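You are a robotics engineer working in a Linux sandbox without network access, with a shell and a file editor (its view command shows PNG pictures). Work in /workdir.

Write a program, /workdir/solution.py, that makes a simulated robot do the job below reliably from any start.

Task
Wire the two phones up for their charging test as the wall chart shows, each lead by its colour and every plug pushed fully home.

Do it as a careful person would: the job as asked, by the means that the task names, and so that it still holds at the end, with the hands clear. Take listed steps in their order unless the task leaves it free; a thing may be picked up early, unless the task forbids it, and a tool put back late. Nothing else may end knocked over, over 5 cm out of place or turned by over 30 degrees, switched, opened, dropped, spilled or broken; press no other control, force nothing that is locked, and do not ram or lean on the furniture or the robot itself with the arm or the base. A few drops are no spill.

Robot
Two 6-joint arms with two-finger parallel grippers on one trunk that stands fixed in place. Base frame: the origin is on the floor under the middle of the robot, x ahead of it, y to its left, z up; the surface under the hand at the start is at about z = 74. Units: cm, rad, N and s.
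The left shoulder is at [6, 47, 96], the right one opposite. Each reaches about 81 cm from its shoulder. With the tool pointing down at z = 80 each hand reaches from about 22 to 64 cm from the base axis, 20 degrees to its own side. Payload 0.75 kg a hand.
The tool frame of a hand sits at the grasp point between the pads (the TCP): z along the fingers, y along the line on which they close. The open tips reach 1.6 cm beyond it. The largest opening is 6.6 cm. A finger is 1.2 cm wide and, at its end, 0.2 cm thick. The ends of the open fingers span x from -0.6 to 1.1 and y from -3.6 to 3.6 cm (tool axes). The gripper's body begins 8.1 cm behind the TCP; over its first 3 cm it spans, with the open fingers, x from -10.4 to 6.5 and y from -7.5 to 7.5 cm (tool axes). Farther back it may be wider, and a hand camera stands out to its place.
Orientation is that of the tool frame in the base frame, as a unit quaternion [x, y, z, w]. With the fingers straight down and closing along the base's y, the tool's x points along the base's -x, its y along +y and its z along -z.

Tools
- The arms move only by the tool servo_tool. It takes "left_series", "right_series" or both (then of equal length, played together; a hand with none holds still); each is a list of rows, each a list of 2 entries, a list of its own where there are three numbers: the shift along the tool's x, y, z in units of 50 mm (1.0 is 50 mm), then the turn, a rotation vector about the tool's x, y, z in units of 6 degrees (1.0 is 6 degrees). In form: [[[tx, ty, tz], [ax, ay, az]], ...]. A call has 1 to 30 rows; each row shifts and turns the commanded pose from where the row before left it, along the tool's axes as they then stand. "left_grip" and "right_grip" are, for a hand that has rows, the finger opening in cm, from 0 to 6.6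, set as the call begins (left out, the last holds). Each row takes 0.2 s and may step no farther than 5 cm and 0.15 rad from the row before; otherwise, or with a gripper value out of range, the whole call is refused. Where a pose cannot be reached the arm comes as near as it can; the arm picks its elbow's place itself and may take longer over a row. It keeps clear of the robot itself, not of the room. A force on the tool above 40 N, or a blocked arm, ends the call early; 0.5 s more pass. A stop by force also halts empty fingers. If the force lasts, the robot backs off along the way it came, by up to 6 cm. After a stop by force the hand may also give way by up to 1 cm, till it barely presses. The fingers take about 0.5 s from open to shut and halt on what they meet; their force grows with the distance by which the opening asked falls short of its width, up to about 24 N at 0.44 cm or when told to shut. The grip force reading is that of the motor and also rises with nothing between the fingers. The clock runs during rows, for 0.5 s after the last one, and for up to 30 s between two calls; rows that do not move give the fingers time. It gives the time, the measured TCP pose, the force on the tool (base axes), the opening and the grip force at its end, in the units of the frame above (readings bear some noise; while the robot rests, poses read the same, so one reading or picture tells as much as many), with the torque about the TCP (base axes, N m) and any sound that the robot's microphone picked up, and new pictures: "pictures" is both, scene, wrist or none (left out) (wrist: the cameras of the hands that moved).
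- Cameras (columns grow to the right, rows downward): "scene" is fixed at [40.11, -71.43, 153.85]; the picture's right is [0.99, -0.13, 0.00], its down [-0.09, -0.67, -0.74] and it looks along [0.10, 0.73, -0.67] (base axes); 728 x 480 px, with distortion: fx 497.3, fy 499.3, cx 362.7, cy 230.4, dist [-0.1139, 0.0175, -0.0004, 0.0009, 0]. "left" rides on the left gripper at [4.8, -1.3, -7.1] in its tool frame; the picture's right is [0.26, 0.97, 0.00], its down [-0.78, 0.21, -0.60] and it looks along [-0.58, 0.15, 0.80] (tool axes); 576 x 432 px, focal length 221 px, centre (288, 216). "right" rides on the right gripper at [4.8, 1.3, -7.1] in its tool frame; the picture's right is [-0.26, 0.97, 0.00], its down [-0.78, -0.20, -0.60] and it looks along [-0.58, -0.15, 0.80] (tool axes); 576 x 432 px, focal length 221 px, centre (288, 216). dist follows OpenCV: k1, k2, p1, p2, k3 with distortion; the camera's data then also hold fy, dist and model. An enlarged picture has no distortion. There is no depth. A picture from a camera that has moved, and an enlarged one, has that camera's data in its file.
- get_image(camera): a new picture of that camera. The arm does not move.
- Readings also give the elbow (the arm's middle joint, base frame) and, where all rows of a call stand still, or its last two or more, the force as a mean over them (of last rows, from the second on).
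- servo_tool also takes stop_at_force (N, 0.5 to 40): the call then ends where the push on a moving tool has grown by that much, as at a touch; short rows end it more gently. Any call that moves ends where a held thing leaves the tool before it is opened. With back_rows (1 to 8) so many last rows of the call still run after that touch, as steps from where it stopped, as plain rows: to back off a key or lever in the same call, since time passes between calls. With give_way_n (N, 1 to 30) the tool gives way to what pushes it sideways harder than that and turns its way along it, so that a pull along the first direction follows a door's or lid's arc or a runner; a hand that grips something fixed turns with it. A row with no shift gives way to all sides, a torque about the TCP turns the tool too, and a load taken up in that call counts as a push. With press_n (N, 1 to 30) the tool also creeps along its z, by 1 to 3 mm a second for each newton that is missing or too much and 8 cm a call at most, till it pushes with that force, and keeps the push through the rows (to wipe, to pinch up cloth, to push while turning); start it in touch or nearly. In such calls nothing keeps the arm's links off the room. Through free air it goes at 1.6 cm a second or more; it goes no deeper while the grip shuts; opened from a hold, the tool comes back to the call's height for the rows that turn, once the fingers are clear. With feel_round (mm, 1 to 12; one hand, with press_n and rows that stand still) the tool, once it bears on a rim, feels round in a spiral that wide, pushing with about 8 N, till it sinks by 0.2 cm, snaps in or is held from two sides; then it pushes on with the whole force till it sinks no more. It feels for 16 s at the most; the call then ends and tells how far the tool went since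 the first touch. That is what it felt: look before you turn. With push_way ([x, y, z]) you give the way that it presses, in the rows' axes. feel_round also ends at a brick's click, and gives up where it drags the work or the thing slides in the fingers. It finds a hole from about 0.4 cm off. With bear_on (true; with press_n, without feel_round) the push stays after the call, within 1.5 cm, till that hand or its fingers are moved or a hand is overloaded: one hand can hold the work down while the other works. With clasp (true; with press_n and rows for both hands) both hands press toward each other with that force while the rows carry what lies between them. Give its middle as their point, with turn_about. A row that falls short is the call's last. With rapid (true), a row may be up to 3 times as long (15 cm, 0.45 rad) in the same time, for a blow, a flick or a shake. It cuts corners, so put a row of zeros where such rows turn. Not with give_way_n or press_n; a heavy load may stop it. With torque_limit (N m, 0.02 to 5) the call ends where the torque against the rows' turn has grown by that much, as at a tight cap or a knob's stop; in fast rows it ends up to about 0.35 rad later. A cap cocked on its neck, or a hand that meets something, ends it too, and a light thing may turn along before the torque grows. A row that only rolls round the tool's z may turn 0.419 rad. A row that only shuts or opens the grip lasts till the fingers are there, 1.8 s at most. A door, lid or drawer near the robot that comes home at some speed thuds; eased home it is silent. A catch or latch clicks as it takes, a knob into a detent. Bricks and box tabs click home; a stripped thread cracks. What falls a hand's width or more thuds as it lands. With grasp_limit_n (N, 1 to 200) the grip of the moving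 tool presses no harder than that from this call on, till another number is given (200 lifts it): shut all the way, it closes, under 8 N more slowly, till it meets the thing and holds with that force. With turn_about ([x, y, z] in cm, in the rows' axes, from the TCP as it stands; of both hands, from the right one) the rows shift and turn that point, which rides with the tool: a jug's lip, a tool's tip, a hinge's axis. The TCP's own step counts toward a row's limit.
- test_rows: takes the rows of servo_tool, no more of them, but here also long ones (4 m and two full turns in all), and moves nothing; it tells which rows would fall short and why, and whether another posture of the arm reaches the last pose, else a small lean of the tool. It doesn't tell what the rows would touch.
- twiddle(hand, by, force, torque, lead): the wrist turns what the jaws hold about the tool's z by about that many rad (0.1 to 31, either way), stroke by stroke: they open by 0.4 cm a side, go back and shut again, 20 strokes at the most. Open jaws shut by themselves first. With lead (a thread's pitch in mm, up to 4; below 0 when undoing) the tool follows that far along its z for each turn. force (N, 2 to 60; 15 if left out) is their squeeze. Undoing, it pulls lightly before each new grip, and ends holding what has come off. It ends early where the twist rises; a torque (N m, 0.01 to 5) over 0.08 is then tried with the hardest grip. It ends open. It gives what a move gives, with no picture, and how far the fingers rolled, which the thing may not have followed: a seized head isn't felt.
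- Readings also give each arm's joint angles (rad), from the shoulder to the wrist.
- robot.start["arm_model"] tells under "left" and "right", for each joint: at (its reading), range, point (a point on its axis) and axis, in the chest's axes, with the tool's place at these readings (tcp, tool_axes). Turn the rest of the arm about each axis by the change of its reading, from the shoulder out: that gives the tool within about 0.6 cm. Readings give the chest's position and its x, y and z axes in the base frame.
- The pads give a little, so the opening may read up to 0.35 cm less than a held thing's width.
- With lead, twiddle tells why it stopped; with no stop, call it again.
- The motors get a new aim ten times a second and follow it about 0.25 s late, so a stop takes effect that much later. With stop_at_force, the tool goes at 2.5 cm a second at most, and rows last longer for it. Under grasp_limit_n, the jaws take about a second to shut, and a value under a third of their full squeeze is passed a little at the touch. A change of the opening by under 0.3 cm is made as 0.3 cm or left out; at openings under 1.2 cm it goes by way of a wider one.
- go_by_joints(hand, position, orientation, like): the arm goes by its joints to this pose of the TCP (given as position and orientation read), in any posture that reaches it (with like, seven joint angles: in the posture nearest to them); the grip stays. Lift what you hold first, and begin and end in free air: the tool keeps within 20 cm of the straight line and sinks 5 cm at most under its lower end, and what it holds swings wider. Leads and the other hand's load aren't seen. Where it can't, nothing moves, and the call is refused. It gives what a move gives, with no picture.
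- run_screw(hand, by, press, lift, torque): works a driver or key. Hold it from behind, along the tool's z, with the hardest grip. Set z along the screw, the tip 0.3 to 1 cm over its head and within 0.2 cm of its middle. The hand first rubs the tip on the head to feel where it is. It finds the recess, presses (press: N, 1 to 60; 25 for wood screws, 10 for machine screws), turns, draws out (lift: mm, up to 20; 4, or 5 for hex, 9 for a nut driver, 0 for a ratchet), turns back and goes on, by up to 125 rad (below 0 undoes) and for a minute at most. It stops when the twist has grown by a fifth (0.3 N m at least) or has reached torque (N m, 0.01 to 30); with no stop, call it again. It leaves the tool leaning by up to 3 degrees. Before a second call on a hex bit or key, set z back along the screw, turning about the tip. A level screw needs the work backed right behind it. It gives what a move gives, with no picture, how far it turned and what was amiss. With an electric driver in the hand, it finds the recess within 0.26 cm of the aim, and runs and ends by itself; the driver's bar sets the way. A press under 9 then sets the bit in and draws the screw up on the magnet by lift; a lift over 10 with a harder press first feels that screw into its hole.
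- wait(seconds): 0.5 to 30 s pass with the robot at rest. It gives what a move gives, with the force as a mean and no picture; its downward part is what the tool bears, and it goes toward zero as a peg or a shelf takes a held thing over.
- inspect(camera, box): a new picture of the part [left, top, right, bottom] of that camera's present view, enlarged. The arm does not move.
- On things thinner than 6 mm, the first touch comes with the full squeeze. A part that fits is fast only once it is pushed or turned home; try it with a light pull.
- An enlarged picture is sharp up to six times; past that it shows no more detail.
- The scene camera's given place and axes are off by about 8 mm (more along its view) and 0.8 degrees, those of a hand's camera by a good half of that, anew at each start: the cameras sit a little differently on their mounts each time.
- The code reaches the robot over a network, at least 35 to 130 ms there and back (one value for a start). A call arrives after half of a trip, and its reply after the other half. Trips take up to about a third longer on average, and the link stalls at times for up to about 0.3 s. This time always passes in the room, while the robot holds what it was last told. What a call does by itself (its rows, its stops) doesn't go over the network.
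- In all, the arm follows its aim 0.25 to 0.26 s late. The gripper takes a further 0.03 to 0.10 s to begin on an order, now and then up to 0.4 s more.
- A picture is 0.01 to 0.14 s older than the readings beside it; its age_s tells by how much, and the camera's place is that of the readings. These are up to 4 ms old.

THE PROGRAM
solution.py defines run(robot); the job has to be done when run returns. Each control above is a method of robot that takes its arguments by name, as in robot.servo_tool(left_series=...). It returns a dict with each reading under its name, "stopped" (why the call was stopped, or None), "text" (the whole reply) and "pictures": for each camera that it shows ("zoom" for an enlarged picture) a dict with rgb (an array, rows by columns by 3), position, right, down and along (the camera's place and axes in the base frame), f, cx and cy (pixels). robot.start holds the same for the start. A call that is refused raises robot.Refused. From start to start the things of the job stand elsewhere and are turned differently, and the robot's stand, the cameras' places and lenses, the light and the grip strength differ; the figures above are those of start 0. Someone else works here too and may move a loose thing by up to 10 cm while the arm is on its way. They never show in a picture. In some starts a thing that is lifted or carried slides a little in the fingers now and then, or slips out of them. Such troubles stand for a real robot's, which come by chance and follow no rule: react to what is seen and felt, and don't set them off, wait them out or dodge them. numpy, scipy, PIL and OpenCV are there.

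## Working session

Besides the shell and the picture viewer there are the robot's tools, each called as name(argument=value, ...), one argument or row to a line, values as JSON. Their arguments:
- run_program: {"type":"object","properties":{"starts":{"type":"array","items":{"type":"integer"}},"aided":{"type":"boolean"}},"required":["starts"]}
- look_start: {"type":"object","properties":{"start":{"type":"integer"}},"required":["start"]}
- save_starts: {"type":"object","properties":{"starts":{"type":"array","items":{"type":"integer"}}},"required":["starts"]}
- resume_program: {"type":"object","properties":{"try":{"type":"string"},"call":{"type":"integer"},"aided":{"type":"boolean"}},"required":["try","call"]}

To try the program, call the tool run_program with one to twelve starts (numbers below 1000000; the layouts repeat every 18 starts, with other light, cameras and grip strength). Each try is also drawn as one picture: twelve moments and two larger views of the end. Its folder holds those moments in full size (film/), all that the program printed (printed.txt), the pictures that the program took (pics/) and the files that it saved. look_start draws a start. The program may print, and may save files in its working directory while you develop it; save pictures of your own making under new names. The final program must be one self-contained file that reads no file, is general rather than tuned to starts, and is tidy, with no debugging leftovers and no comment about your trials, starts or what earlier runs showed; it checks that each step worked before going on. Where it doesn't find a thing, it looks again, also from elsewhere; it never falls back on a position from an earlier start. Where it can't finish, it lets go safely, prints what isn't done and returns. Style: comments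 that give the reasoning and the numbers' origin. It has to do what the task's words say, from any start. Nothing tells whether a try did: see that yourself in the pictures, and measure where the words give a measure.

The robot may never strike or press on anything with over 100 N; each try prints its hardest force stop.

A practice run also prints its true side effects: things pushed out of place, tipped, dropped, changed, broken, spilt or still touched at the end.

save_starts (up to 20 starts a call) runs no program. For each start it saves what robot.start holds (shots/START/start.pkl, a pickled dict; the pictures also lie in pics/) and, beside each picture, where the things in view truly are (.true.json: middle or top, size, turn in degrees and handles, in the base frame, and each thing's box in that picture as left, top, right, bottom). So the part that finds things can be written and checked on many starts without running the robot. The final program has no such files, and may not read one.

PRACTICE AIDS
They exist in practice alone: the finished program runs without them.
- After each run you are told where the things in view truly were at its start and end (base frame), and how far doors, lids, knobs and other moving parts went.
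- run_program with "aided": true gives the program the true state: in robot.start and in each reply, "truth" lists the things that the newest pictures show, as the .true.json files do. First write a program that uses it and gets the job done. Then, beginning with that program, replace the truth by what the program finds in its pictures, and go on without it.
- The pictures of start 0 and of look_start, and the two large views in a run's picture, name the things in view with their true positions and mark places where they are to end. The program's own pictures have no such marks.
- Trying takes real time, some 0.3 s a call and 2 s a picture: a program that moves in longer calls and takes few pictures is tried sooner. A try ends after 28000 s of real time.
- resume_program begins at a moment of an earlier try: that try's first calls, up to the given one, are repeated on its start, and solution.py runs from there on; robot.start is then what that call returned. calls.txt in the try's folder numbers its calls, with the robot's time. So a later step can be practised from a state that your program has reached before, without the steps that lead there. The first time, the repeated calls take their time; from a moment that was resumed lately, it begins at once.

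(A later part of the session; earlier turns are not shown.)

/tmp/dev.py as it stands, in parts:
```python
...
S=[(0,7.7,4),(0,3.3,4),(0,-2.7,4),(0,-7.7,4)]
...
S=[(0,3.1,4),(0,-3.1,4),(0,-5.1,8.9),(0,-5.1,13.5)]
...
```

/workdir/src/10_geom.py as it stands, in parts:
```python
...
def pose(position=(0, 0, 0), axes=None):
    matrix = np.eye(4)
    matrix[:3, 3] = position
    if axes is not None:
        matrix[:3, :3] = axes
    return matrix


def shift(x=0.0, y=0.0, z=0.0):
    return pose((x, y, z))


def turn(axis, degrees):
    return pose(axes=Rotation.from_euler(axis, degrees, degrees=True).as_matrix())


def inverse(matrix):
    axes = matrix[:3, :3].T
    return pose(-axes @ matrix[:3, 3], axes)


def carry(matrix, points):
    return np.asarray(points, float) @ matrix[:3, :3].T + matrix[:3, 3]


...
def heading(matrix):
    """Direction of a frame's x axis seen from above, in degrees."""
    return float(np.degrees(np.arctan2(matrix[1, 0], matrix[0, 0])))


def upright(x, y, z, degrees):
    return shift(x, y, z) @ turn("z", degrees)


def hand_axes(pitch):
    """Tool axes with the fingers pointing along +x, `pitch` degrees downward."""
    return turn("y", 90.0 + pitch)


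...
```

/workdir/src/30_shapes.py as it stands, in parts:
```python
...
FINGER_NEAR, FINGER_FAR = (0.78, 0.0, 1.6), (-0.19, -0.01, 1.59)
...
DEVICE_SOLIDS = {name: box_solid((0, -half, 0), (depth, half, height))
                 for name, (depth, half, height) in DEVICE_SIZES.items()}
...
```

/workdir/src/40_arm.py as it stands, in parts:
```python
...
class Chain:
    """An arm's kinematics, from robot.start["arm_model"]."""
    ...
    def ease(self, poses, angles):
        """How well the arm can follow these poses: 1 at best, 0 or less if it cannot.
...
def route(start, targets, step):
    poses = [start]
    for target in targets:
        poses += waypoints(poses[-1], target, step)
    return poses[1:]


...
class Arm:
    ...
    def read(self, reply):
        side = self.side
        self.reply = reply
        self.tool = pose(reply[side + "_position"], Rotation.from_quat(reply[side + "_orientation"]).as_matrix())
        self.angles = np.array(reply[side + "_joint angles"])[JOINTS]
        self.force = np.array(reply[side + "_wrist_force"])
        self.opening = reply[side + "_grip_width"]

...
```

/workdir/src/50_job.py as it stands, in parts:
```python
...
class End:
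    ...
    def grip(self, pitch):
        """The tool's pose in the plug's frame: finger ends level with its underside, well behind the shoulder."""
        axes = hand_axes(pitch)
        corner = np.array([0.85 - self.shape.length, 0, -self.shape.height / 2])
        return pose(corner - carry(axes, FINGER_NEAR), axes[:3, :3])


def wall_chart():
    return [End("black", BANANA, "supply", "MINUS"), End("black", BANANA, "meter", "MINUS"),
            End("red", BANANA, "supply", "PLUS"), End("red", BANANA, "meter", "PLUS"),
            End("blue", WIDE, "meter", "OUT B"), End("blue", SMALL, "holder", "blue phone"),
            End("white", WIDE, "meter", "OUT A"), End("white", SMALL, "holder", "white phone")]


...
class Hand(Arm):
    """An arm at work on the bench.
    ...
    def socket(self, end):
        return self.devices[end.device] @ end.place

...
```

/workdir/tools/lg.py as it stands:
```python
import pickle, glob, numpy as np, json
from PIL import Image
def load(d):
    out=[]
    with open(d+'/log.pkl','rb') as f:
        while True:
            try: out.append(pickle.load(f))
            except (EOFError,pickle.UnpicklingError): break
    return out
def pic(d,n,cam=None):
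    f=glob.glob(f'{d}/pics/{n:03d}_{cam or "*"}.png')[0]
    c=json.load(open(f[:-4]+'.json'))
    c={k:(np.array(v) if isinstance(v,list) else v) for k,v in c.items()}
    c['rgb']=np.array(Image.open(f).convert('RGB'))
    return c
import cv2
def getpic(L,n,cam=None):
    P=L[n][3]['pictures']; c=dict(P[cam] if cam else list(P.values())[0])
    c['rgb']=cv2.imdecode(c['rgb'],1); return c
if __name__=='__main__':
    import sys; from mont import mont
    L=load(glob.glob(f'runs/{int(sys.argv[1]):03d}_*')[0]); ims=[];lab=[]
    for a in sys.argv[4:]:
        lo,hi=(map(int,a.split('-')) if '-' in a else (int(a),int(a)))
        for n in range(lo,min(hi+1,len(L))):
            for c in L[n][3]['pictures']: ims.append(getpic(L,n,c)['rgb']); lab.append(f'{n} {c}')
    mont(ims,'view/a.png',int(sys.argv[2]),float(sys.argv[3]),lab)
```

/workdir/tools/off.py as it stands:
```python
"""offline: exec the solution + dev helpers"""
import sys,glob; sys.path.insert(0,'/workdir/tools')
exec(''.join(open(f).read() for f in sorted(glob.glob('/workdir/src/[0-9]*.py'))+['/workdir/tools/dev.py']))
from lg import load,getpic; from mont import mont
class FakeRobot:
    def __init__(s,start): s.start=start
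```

View /workdir/view/a.png

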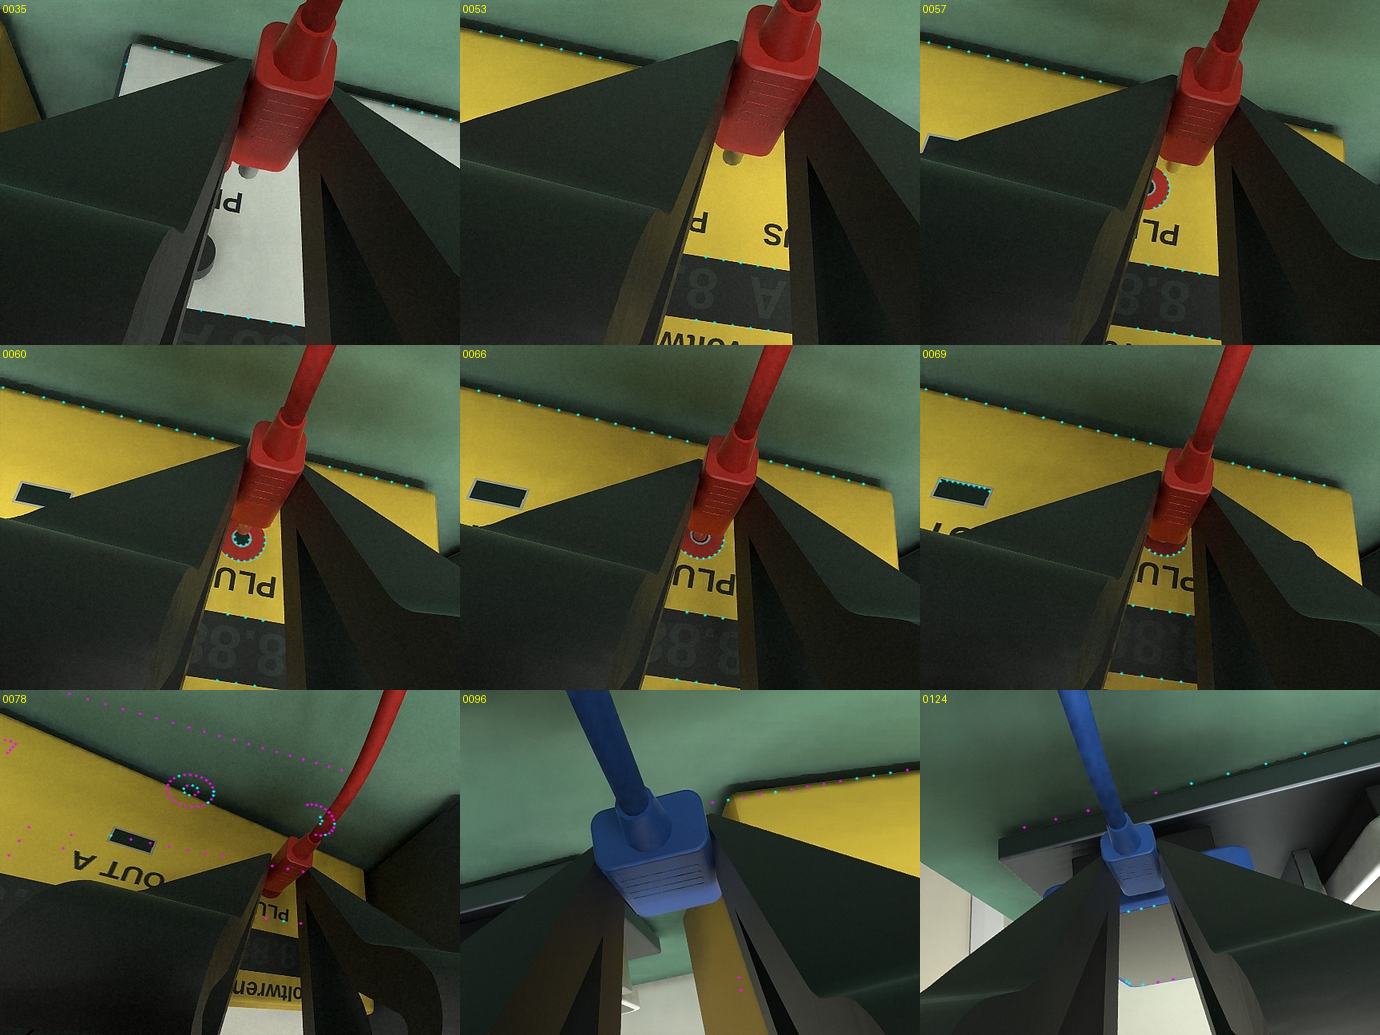

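```bash
cd /workdir
cat > /tmp/a.py <<'E'
exec(open('/workdir/tools/off.py').read())
import json
st=pickle.load(open('/workdir/shots/0/start.pkl','rb'))
for s in('left','right'):
    c=Chain(st,s); print(c.at); print(c.limits.T); print(c.points); print(c.axes); print(c.tool)
    print(np.linalg.norm(np.diff(c.points,axis=0),axis=1), np.linalg.norm(c.tool[:3,3]-c.points[-2]))
print(open(glob.glob('/workdir/shots/0/pics/*scene.true.json')[0]).read()[:1500])
E
python3 /tmp/a.py; ls -la --time-style=full-iso runs/012_start0 runs/012_start0/dbg | sed -n '1,18p;$p'; tail -5 runs/012_start0/calls.txt
```

```text
[0.88 0.17 1.39 0.   1.6  0.88]
[[-3.05 -1.82  0.03 -3.05 -1.83 -3.05]
 [ 3.05  1.22  3.11  3.05  2.2   3.05]]
[[  6.    47.    91.2 ]
 [  6.    47.    96.  ]
 [ 13.02  38.45 124.52]
 [ 25.71  22.99 124.61]
 [ 32.06  15.27 124.66]
 [ 31.9   15.43 114.19]]
[[ 0.    0.   -1.  ]
 [ 0.77  0.63  0.  ]
 [ 0.77  0.63  0.  ]
 [-0.63  0.77 -0.  ]
 [ 0.77  0.63 -0.  ]
 [ 0.01 -0.02  1.  ]]
[[ -1.     0.    -0.01  31.77]
 [  0.     1.     0.02  15.58]
 [  0.01   0.02  -1.   104.69]
 [  0.     0.     0.     1.  ]]
[ 4.8  30.59 20.   10.   10.47] 19.97451125810091
[0.89 0.21 1.37 0.   1.59 0.89]
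[[-3.05 -1.82  0.03 -3.05 -1.83 -3.05]
 [ 3.05  1.22  3.11  3.05  2.2   3.05]]
[[  6.   -47.    91.19]
 [  6.   -47.    96.  ]
 [ 13.52 -37.71 124.15]
 [ 26.11 -22.17 124.04]
 [ 32.41 -14.4  123.98]
 [ 32.26 -14.58 113.51]]
[[ 0.    0.    1.  ]
 [-0.78  0.63  0.  ]
 [-0.78  0.63  0.  ]
 [ 0.63  0.78 -0.01]
 [-0.78  0.63  0.  ]
 [-0.01 -0.02 -1.  ]]
[[ -1.    -0.    -0.01  32.14]
 [ -0.     1.    -0.02 -14.73]
 [  0.01  -0.02  -1.   104.02]
 [  0.     0.     0.     1.  ]]
[ 4.81 30.58 20.   10.   10.47] 19.96455358879833
{"time_s": 0.0, "things": [{"name": "red lead", "centre": [30.4, 6.1, 74.3], "corners": [[23.4, 7.5, 74.2], [24.3, 2.0, 74.2], [40.3, 4.0, 74.5], [38.7, 11.9, 74.5]], "top_z": 74.6, "box": [238, 238, 319, 280]}, {"name": "red banana plug", "centre": [41.2, 12.4, 74.5], "size": [1.1, 1.1, 5.3], "yaw": -79.0, "tilt": 90, "foot_top_z": [74.0, 75.1], "box": [309, 232, 331, 240]}, {"name": "red banana plug", "centre": [42.8, 4.6, 74.5], "size": [1.1, 1.1, 5.3], "yaw": -79.0, "tilt": 90, "foot_top_z": [74.0, 75.1], "box": [318, 255, 342, 265]}, {"name": "black lead", "centre": [30.4, 30.5, 74.3], "corners": [[23.4, 29.1, 74.2], [38.3, 24.2, 74.5], [40.3, 32.0, 74.5], [25.6, 35.1, 74.2]], "top_z": 74.6, "box": [268, 182, 311, 205]}, {"name": "black banana plug", "centre": [42.8, 31.3, 74.5], "size": [1.1, 1.1, 5.3], "yaw": -105.0, "tilt": 90, "foot_top_z": [74.0, 75.1], "box": [311, 182, 332, 188]}, {"name": "black banana plug", "centre": [40.7, 23.6, 74.5], "size": [1.1, 1.1, 5.3], "yaw": -105.0, "tilt": 90, "foot_top_z": [74.0, 75.1], "box": [305, 202, 326, 208]}, {"name": "blue lead", "centre": [27.3, -7.2, 74.2], "corners": [[21.4, -3.8, 74.2], [20.8, -10.2, 74.2], [36.9, -11.1, 74.4], [36.6, -3.1, 74.5]], "top_z": 74.5, "box": [218, 288, 306, 330]}, {"name":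 "blue wide usb plug", "centre": [38.7, -3.1, 74.5], "size": [1.7, 1.0, 4.5], "yaw": -90.0, "tilt": 90, "foot_top_z": [74.0, 75.0], "box": [303, 283, 325, 293]}, {"name": "blue small usb plug", "centre": [38.8, -11.1, 74.4],
runs/012_start0:
total 21512
drwxr-xr-x  5 agent agent     4096 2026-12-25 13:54:28.863529653 +0000 .
drwxr-xr-x 25 agent agent     4096 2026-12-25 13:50:58.871520796 +0000 ..
-rw-r--r--  1 agent agent     2545 1970-01-01 00:00:00.000000000 +0000 calls.txt
drwxr-xr-x  2 agent agent     4096 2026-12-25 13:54:14.267529038 +0000 dbg
drwxr-xr-x  2 agent agent     4096 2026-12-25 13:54:28.807529651 +0000 film
-rw-r--r--  1 agent agent  1298866 1970-01-01 00:00:00.000000000 +0000 film.png
-rw-r--r--  1 agent agent 20625092 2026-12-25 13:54:16.843885078 +0000 log.pkl
-rw-r--r--  1 agent agent     5003 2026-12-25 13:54:14.272297118 +0000 notes.txt
drwxr-xr-x  2 agent agent     4096 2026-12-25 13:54:14.225552195 +0000 pics
-rw-r--r--  1 agent agent     1018 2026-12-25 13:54:16.843885078 +0000 printed.txt
-rw-r--r--  1 agent agent    60078 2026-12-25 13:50:58.878345722 +0000 solution.py

runs/012_start0/dbg:
total 2344
drwxr-xr-x 2 agent agent  4096 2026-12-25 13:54:14.267529038 +0000 .
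drwxr-xr-x 5 agent agent  4096 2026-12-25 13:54:28.863529653 +0000 ..
-rw-r--r-- 1 agent agent 37643 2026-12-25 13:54:14.272297118 +0000 0124.jpg
122 151.7 s inspect
123 153.9 s servo_tool
124 154.0 s inspect
125 155.5 s servo_tool
126 157.7 s servo_tool
```

```bash
cd /workdir; ls runs/012_start0/film; python3 -c "
import cv2,glob
fs=sorted(glob.glob('runs/012_start0/film/*'))
import numpy as np
a=[cv2.resize(cv2.imread(f)[0:330,100:560],None,fx=1.5,fy=1.5,interpolation=cv2.INTER_CUBIC) for f in (fs[6],fs[7],fs[9],fs[11])]
cv2.imwrite('view/a.png',np.vstack([np.hstack(a[:2]),np.hstack(a[2:])]))
"
```

```text
00_0s.png
01_15s.png
02_28s.png
03_44s.png
04_58s.png
05_69s.png
06_81s.png
07_92s.png
08_105s.png
09_126s.png
10_142s.png
11_158s.png
```

View /workdir/view/a.png

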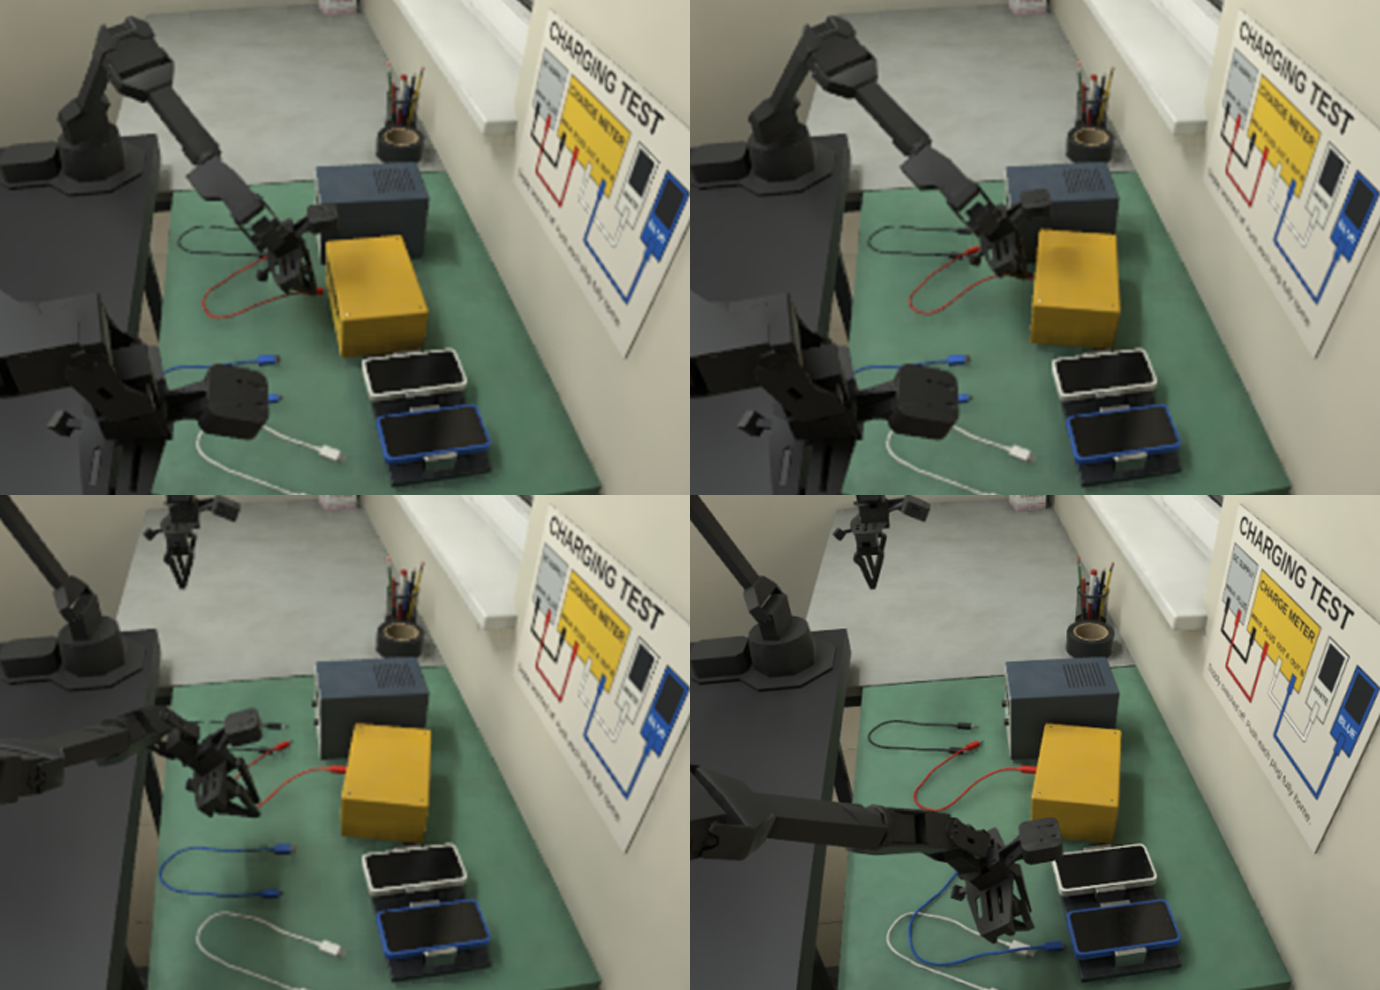

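```bash
cd /workdir; cat > tools/t_hold.py <<'E'
exec(open('/workdir/tools/off.py').read())
import json
BALLS=np.array([(0.3,0,0,1.6),(0,0,-4,3.2),(0,-4,-9.6,3.5),(0,4,-9.6,3.5),(-8,0,-10,3.2),(-4,0,-11,3),(4.8,0,-8,2.5),(0,0,-14,3.5),(0,0,-19,3.5)])
def gap(a,b):
    return (np.linalg.norm(carry(a,BALLS[:,:3])[:,None]-carry(b,BALLS[:,:3]),axis=2)-BALLS[:,3,None]-BALLS[:,3]).min()
def truth_devices(n):
    th=json.load(open(glob.glob(f'/workdir/shots/{n}/pics/*scene.true.json')[0]))['things']
    d={}
    for t in th:
        for k,nm,back in(('meter','charge meter',7),('supply','bench supply',9.3),('holder','phone holder',7.6)):
            if t['name']==nm:
                h=(t['yaw']+90+90)%180-90
                d[k]=upright(*t['centre'][:2],74,h)@shift(x=-back)
    return d
if __name__=='__main__':
  for n in range(18):
    st=pickle.load(open(f'/workdir/shots/{n}/start.pkl','rb')); d=truth_devices(n)
    H=[Hand(FakeRobot(st),s) for s in('left','right')]
    for h in H: h.devices=d
    out=f"{n:2d} m {d['meter'][:2,3].round(0)} {heading(d['meter']):4.0f} "
    for e in wall_chart():
        if e.device!='meter': continue
        out+=' | '+e.socket[-5:]
        for i in (0,1):
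            h,o=H[i],H[1-i]
            best=(0,None)
            for p in (44,50,56,62):
                T=h.socket(e)@e.grip(p)
                es=h.chain.ease(route(h.tool,[T],6),h.angles)
                if es>best[0]+.05: best=(es,p,T)
            if best[0]<=0.1: out+='  ---------- '; continue
            T=best[2]; bb=(-9,)
            sh=o.chain.points[1]
            for x in (2.5,5,7.5,10):
              for y in np.arange(-7.5,8,2.5):
                pt=carry(d['meter'],(x,y,9.6)); az0=np.degrees(np.arctan2(*(pt-sh)[1::-1]))
                for da in(0,15,30,45):
                  for p in(42,52,62):
                    ax=turn('z',az0-o.sign*da)@hand_axes(p); P=pose(pt-carry(ax,FINGER_NEAR),ax[:3,:3])
                    if np.linalg.norm(carry(P,(0,0,-20))-sh)>58.5: continue
                    pts=carry(inverse(d['supply'])@P,BALLS[:,:3]); S=DEVICE_SOLIDS['supply']
                    c=min(gap(T,P),((pts@S[:,:3].T+S[:,3]).max(1)-BALLS[:,3]).min()+1)
                    m=min(c,4)-abs(y-e.place[1,3])/8
                    if m>bb[0]: bb=(m,c,x,y-e.place[1,3],da,p)
            out+=f" {'LR'[i]}{best[0]:.1f} "+(f"{bb[1]:3.0f} {abs(bb[3]):3.0f}" if len(bb)>1 else '  none ')
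    print(out)
E
python3 tools/t_hold.py
```

```text
 0 m [51.  6.]    0  | MINUS L1.0   5   8  ----------  | PLUS L1.0   5   6  ----------  | OUT B L0.4   3   0 R1.0   5   3 | OUT A L1.0   5   5 R0.3   4   3Traceback (most recent call last):
  File "/workdir/tools/t_hold.py", line 41, in <module>
    pts=carry(inverse(d['supply'])@P,BALLS[:,:3]); S=DEVICE_SOLIDS['supply']
                      ~^^^^^^^^^^
KeyError: 'supply'
```

```bash
cd /workdir; sed -i "s#th=json.load(open(glob.glob(f'/workdir/shots/{n}/pics/\*scene.true.json')\[0\]))\['things'\]#th=sum((json.load(open(f))['things'] for f in glob.glob(f'/workdir/shots/{n}/pics/*.true.json')),[])#" tools/t_hold.py; python3 - <<'E'
import json,glob
for n in (1,2,3):
    th=sum((json.load(open(f))['things'] for f in glob.glob(f'/workdir/shots/{n}/pics/*.true.json')),[])
    print(sorted({t['name'] for t in th}))
E
```

```text
['black banana plug', 'black lead', 'blue lead', 'blue small usb plug', 'blue wide usb plug', 'charge meter', 'phone holder', 'red banana plug', 'red lead', 'white lead', 'white small usb plug', 'white wide usb plug']
['bench supply', 'black banana plug', 'black lead', 'blue lead', 'blue small usb plug', 'blue wide usb plug', 'charge meter', 'phone holder', 'red banana plug', 'red lead', 'white lead', 'white small usb plug', 'white wide usb plug']
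['bench supply', 'black banana plug', 'black lead', 'blue lead', 'blue small usb plug', 'blue wide usb plug', 'charge meter', 'phone holder', 'red banana plug', 'red lead', 'white lead', 'white small usb plug', 'white wide usb plug']
```

```bash
cd /workdir; python3 - <<'E'
import re
s=open('tools/t_hold.py').read()
s=s.replace("    return d\n","    d.setdefault('supply',d['meter']@shift(0,20,0))\n    return d\n")
open('tools/t_hold.py','w').write(s)
E
python3 tools/t_hold.py | sed 's/----------/-/g; s/  */ /g'
```

```text
 0 m [51. 6.] 0 | MINUS L1.0 5 8 - | PLUS L1.0 5 6 - | OUT B L0.4 3 0 R1.0 5 3 | OUT A L1.0 5 5 R0.3 4 3
 1 m [53. 5.] -4 | MINUS L1.0 5 8 - | PLUS L1.0 5 6 - | OUT B L0.4 3 0 R0.8 4 5 | OUT A L1.0 4 5 - 
 2 m [ 51. -10.] 0 | MINUS L0.4 4 3 R0.9 -0 0 | PLUS - R1.0 1 4 | OUT B - R1.0 3 8 | OUT A - R1.0 2 8
 3 m [54. 9.] 2 | MINUS L1.0 4 10 - | PLUS L1.0 4 8 - | OUT B L0.6 -1 0 R0.4 4 3 | OUT A L1.0 4 5 - 
 4 m [53. 11.] 4 | MINUS L1.0 6 13 - | PLUS L1.0 4 8 - | OUT B L0.8 -1 0 R0.2 5 3 | OUT A L1.0 4 5 - 
 5 m [51. 10.] 0 | MINUS L1.0 5 10 - | PLUS L1.0 5 8 - | OUT B L1.0 0 0 R0.3 4 3 | OUT A L1.0 4 5 - 
 6 m [51. 0.] 0 | MINUS L1.0 5 5 - | PLUS L1.0 4 3 R0.2 2 4 | OUT B - R1.0 4 5 | OUT A L0.4 5 2 R1.0 4 10
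 7 m [51. -5.] 3 | MINUS L0.9 5 5 R0.5 -1 0 | PLUS L0.3 4 3 R1.0 1 4 | OUT B - R1.0 3 5 | OUT A - R1.0 2 3
 8 m [55. 4.] 5 | MINUS L1.0 5 10 - | PLUS L1.0 4 6 - | OUT B - R0.9 4 5 | OUT A L0.3 5 5 R0.3 2 5
 9 m [52. 11.] 1 | MINUS L1.0 5 10 - | PLUS L1.0 5 8 - | OUT B L1.0 -0 0 - | OUT A L1.0 4 5 - 
10 m [ 54. -10.] 0 | MINUS - R0.8 -0 0 | PLUS - R1.0 1 4 | OUT B - R1.0 1 13 | OUT A - R1.0 1 8
11 m [51. -1.] 3 | MINUS L1.0 4 5 - | PLUS L0.9 5 3 R0.6 1 1 | OUT B - R1.0 3 3 | OUT A - R1.0 3 3
12 m [51. -9.] 2 | MINUS L0.5 4 3 R1.0 0 0 | PLUS - R1.0 1 4 | OUT B - R1.0 2 8 | OUT A - R1.0 2 3
13 m [51. 0.] 0 | MINUS L1.0 5 5 - | PLUS L1.0 4 3 R0.2 2 4 | OUT B - R1.0 4 5 | OUT A L0.4 5 2 R1.0 4 10
14 m [56. 11.] 4 | MINUS L1.0 8 15 - | PLUS L1.0 4 11 - | OUT B L0.6 -4 0 - | OUT A L1.0 0 5 - 
15 m [ 51. -10.] 0 | MINUS L0.4 4 3 R0.9 -2 0 | PLUS - R1.0 0 2 | OUT B - R1.0 3 8 | OUT A - R1.0 1 8
16 m [51. 2.] -10 | MINUS L1.0 5 5 - | PLUS L1.0 4 3 - | OUT B L0.4 5 0 R1.0 4 8 | OUT A L1.0 4 0 R0.4 2 3
17 m [51. 0.] 0 | MINUS L1.0 5 5 - | PLUS L1.0 4 3 R0.2 0 1 | OUT B - R1.0 4 5 | OUT A L0.4 5 2 R1.0 2 0
```

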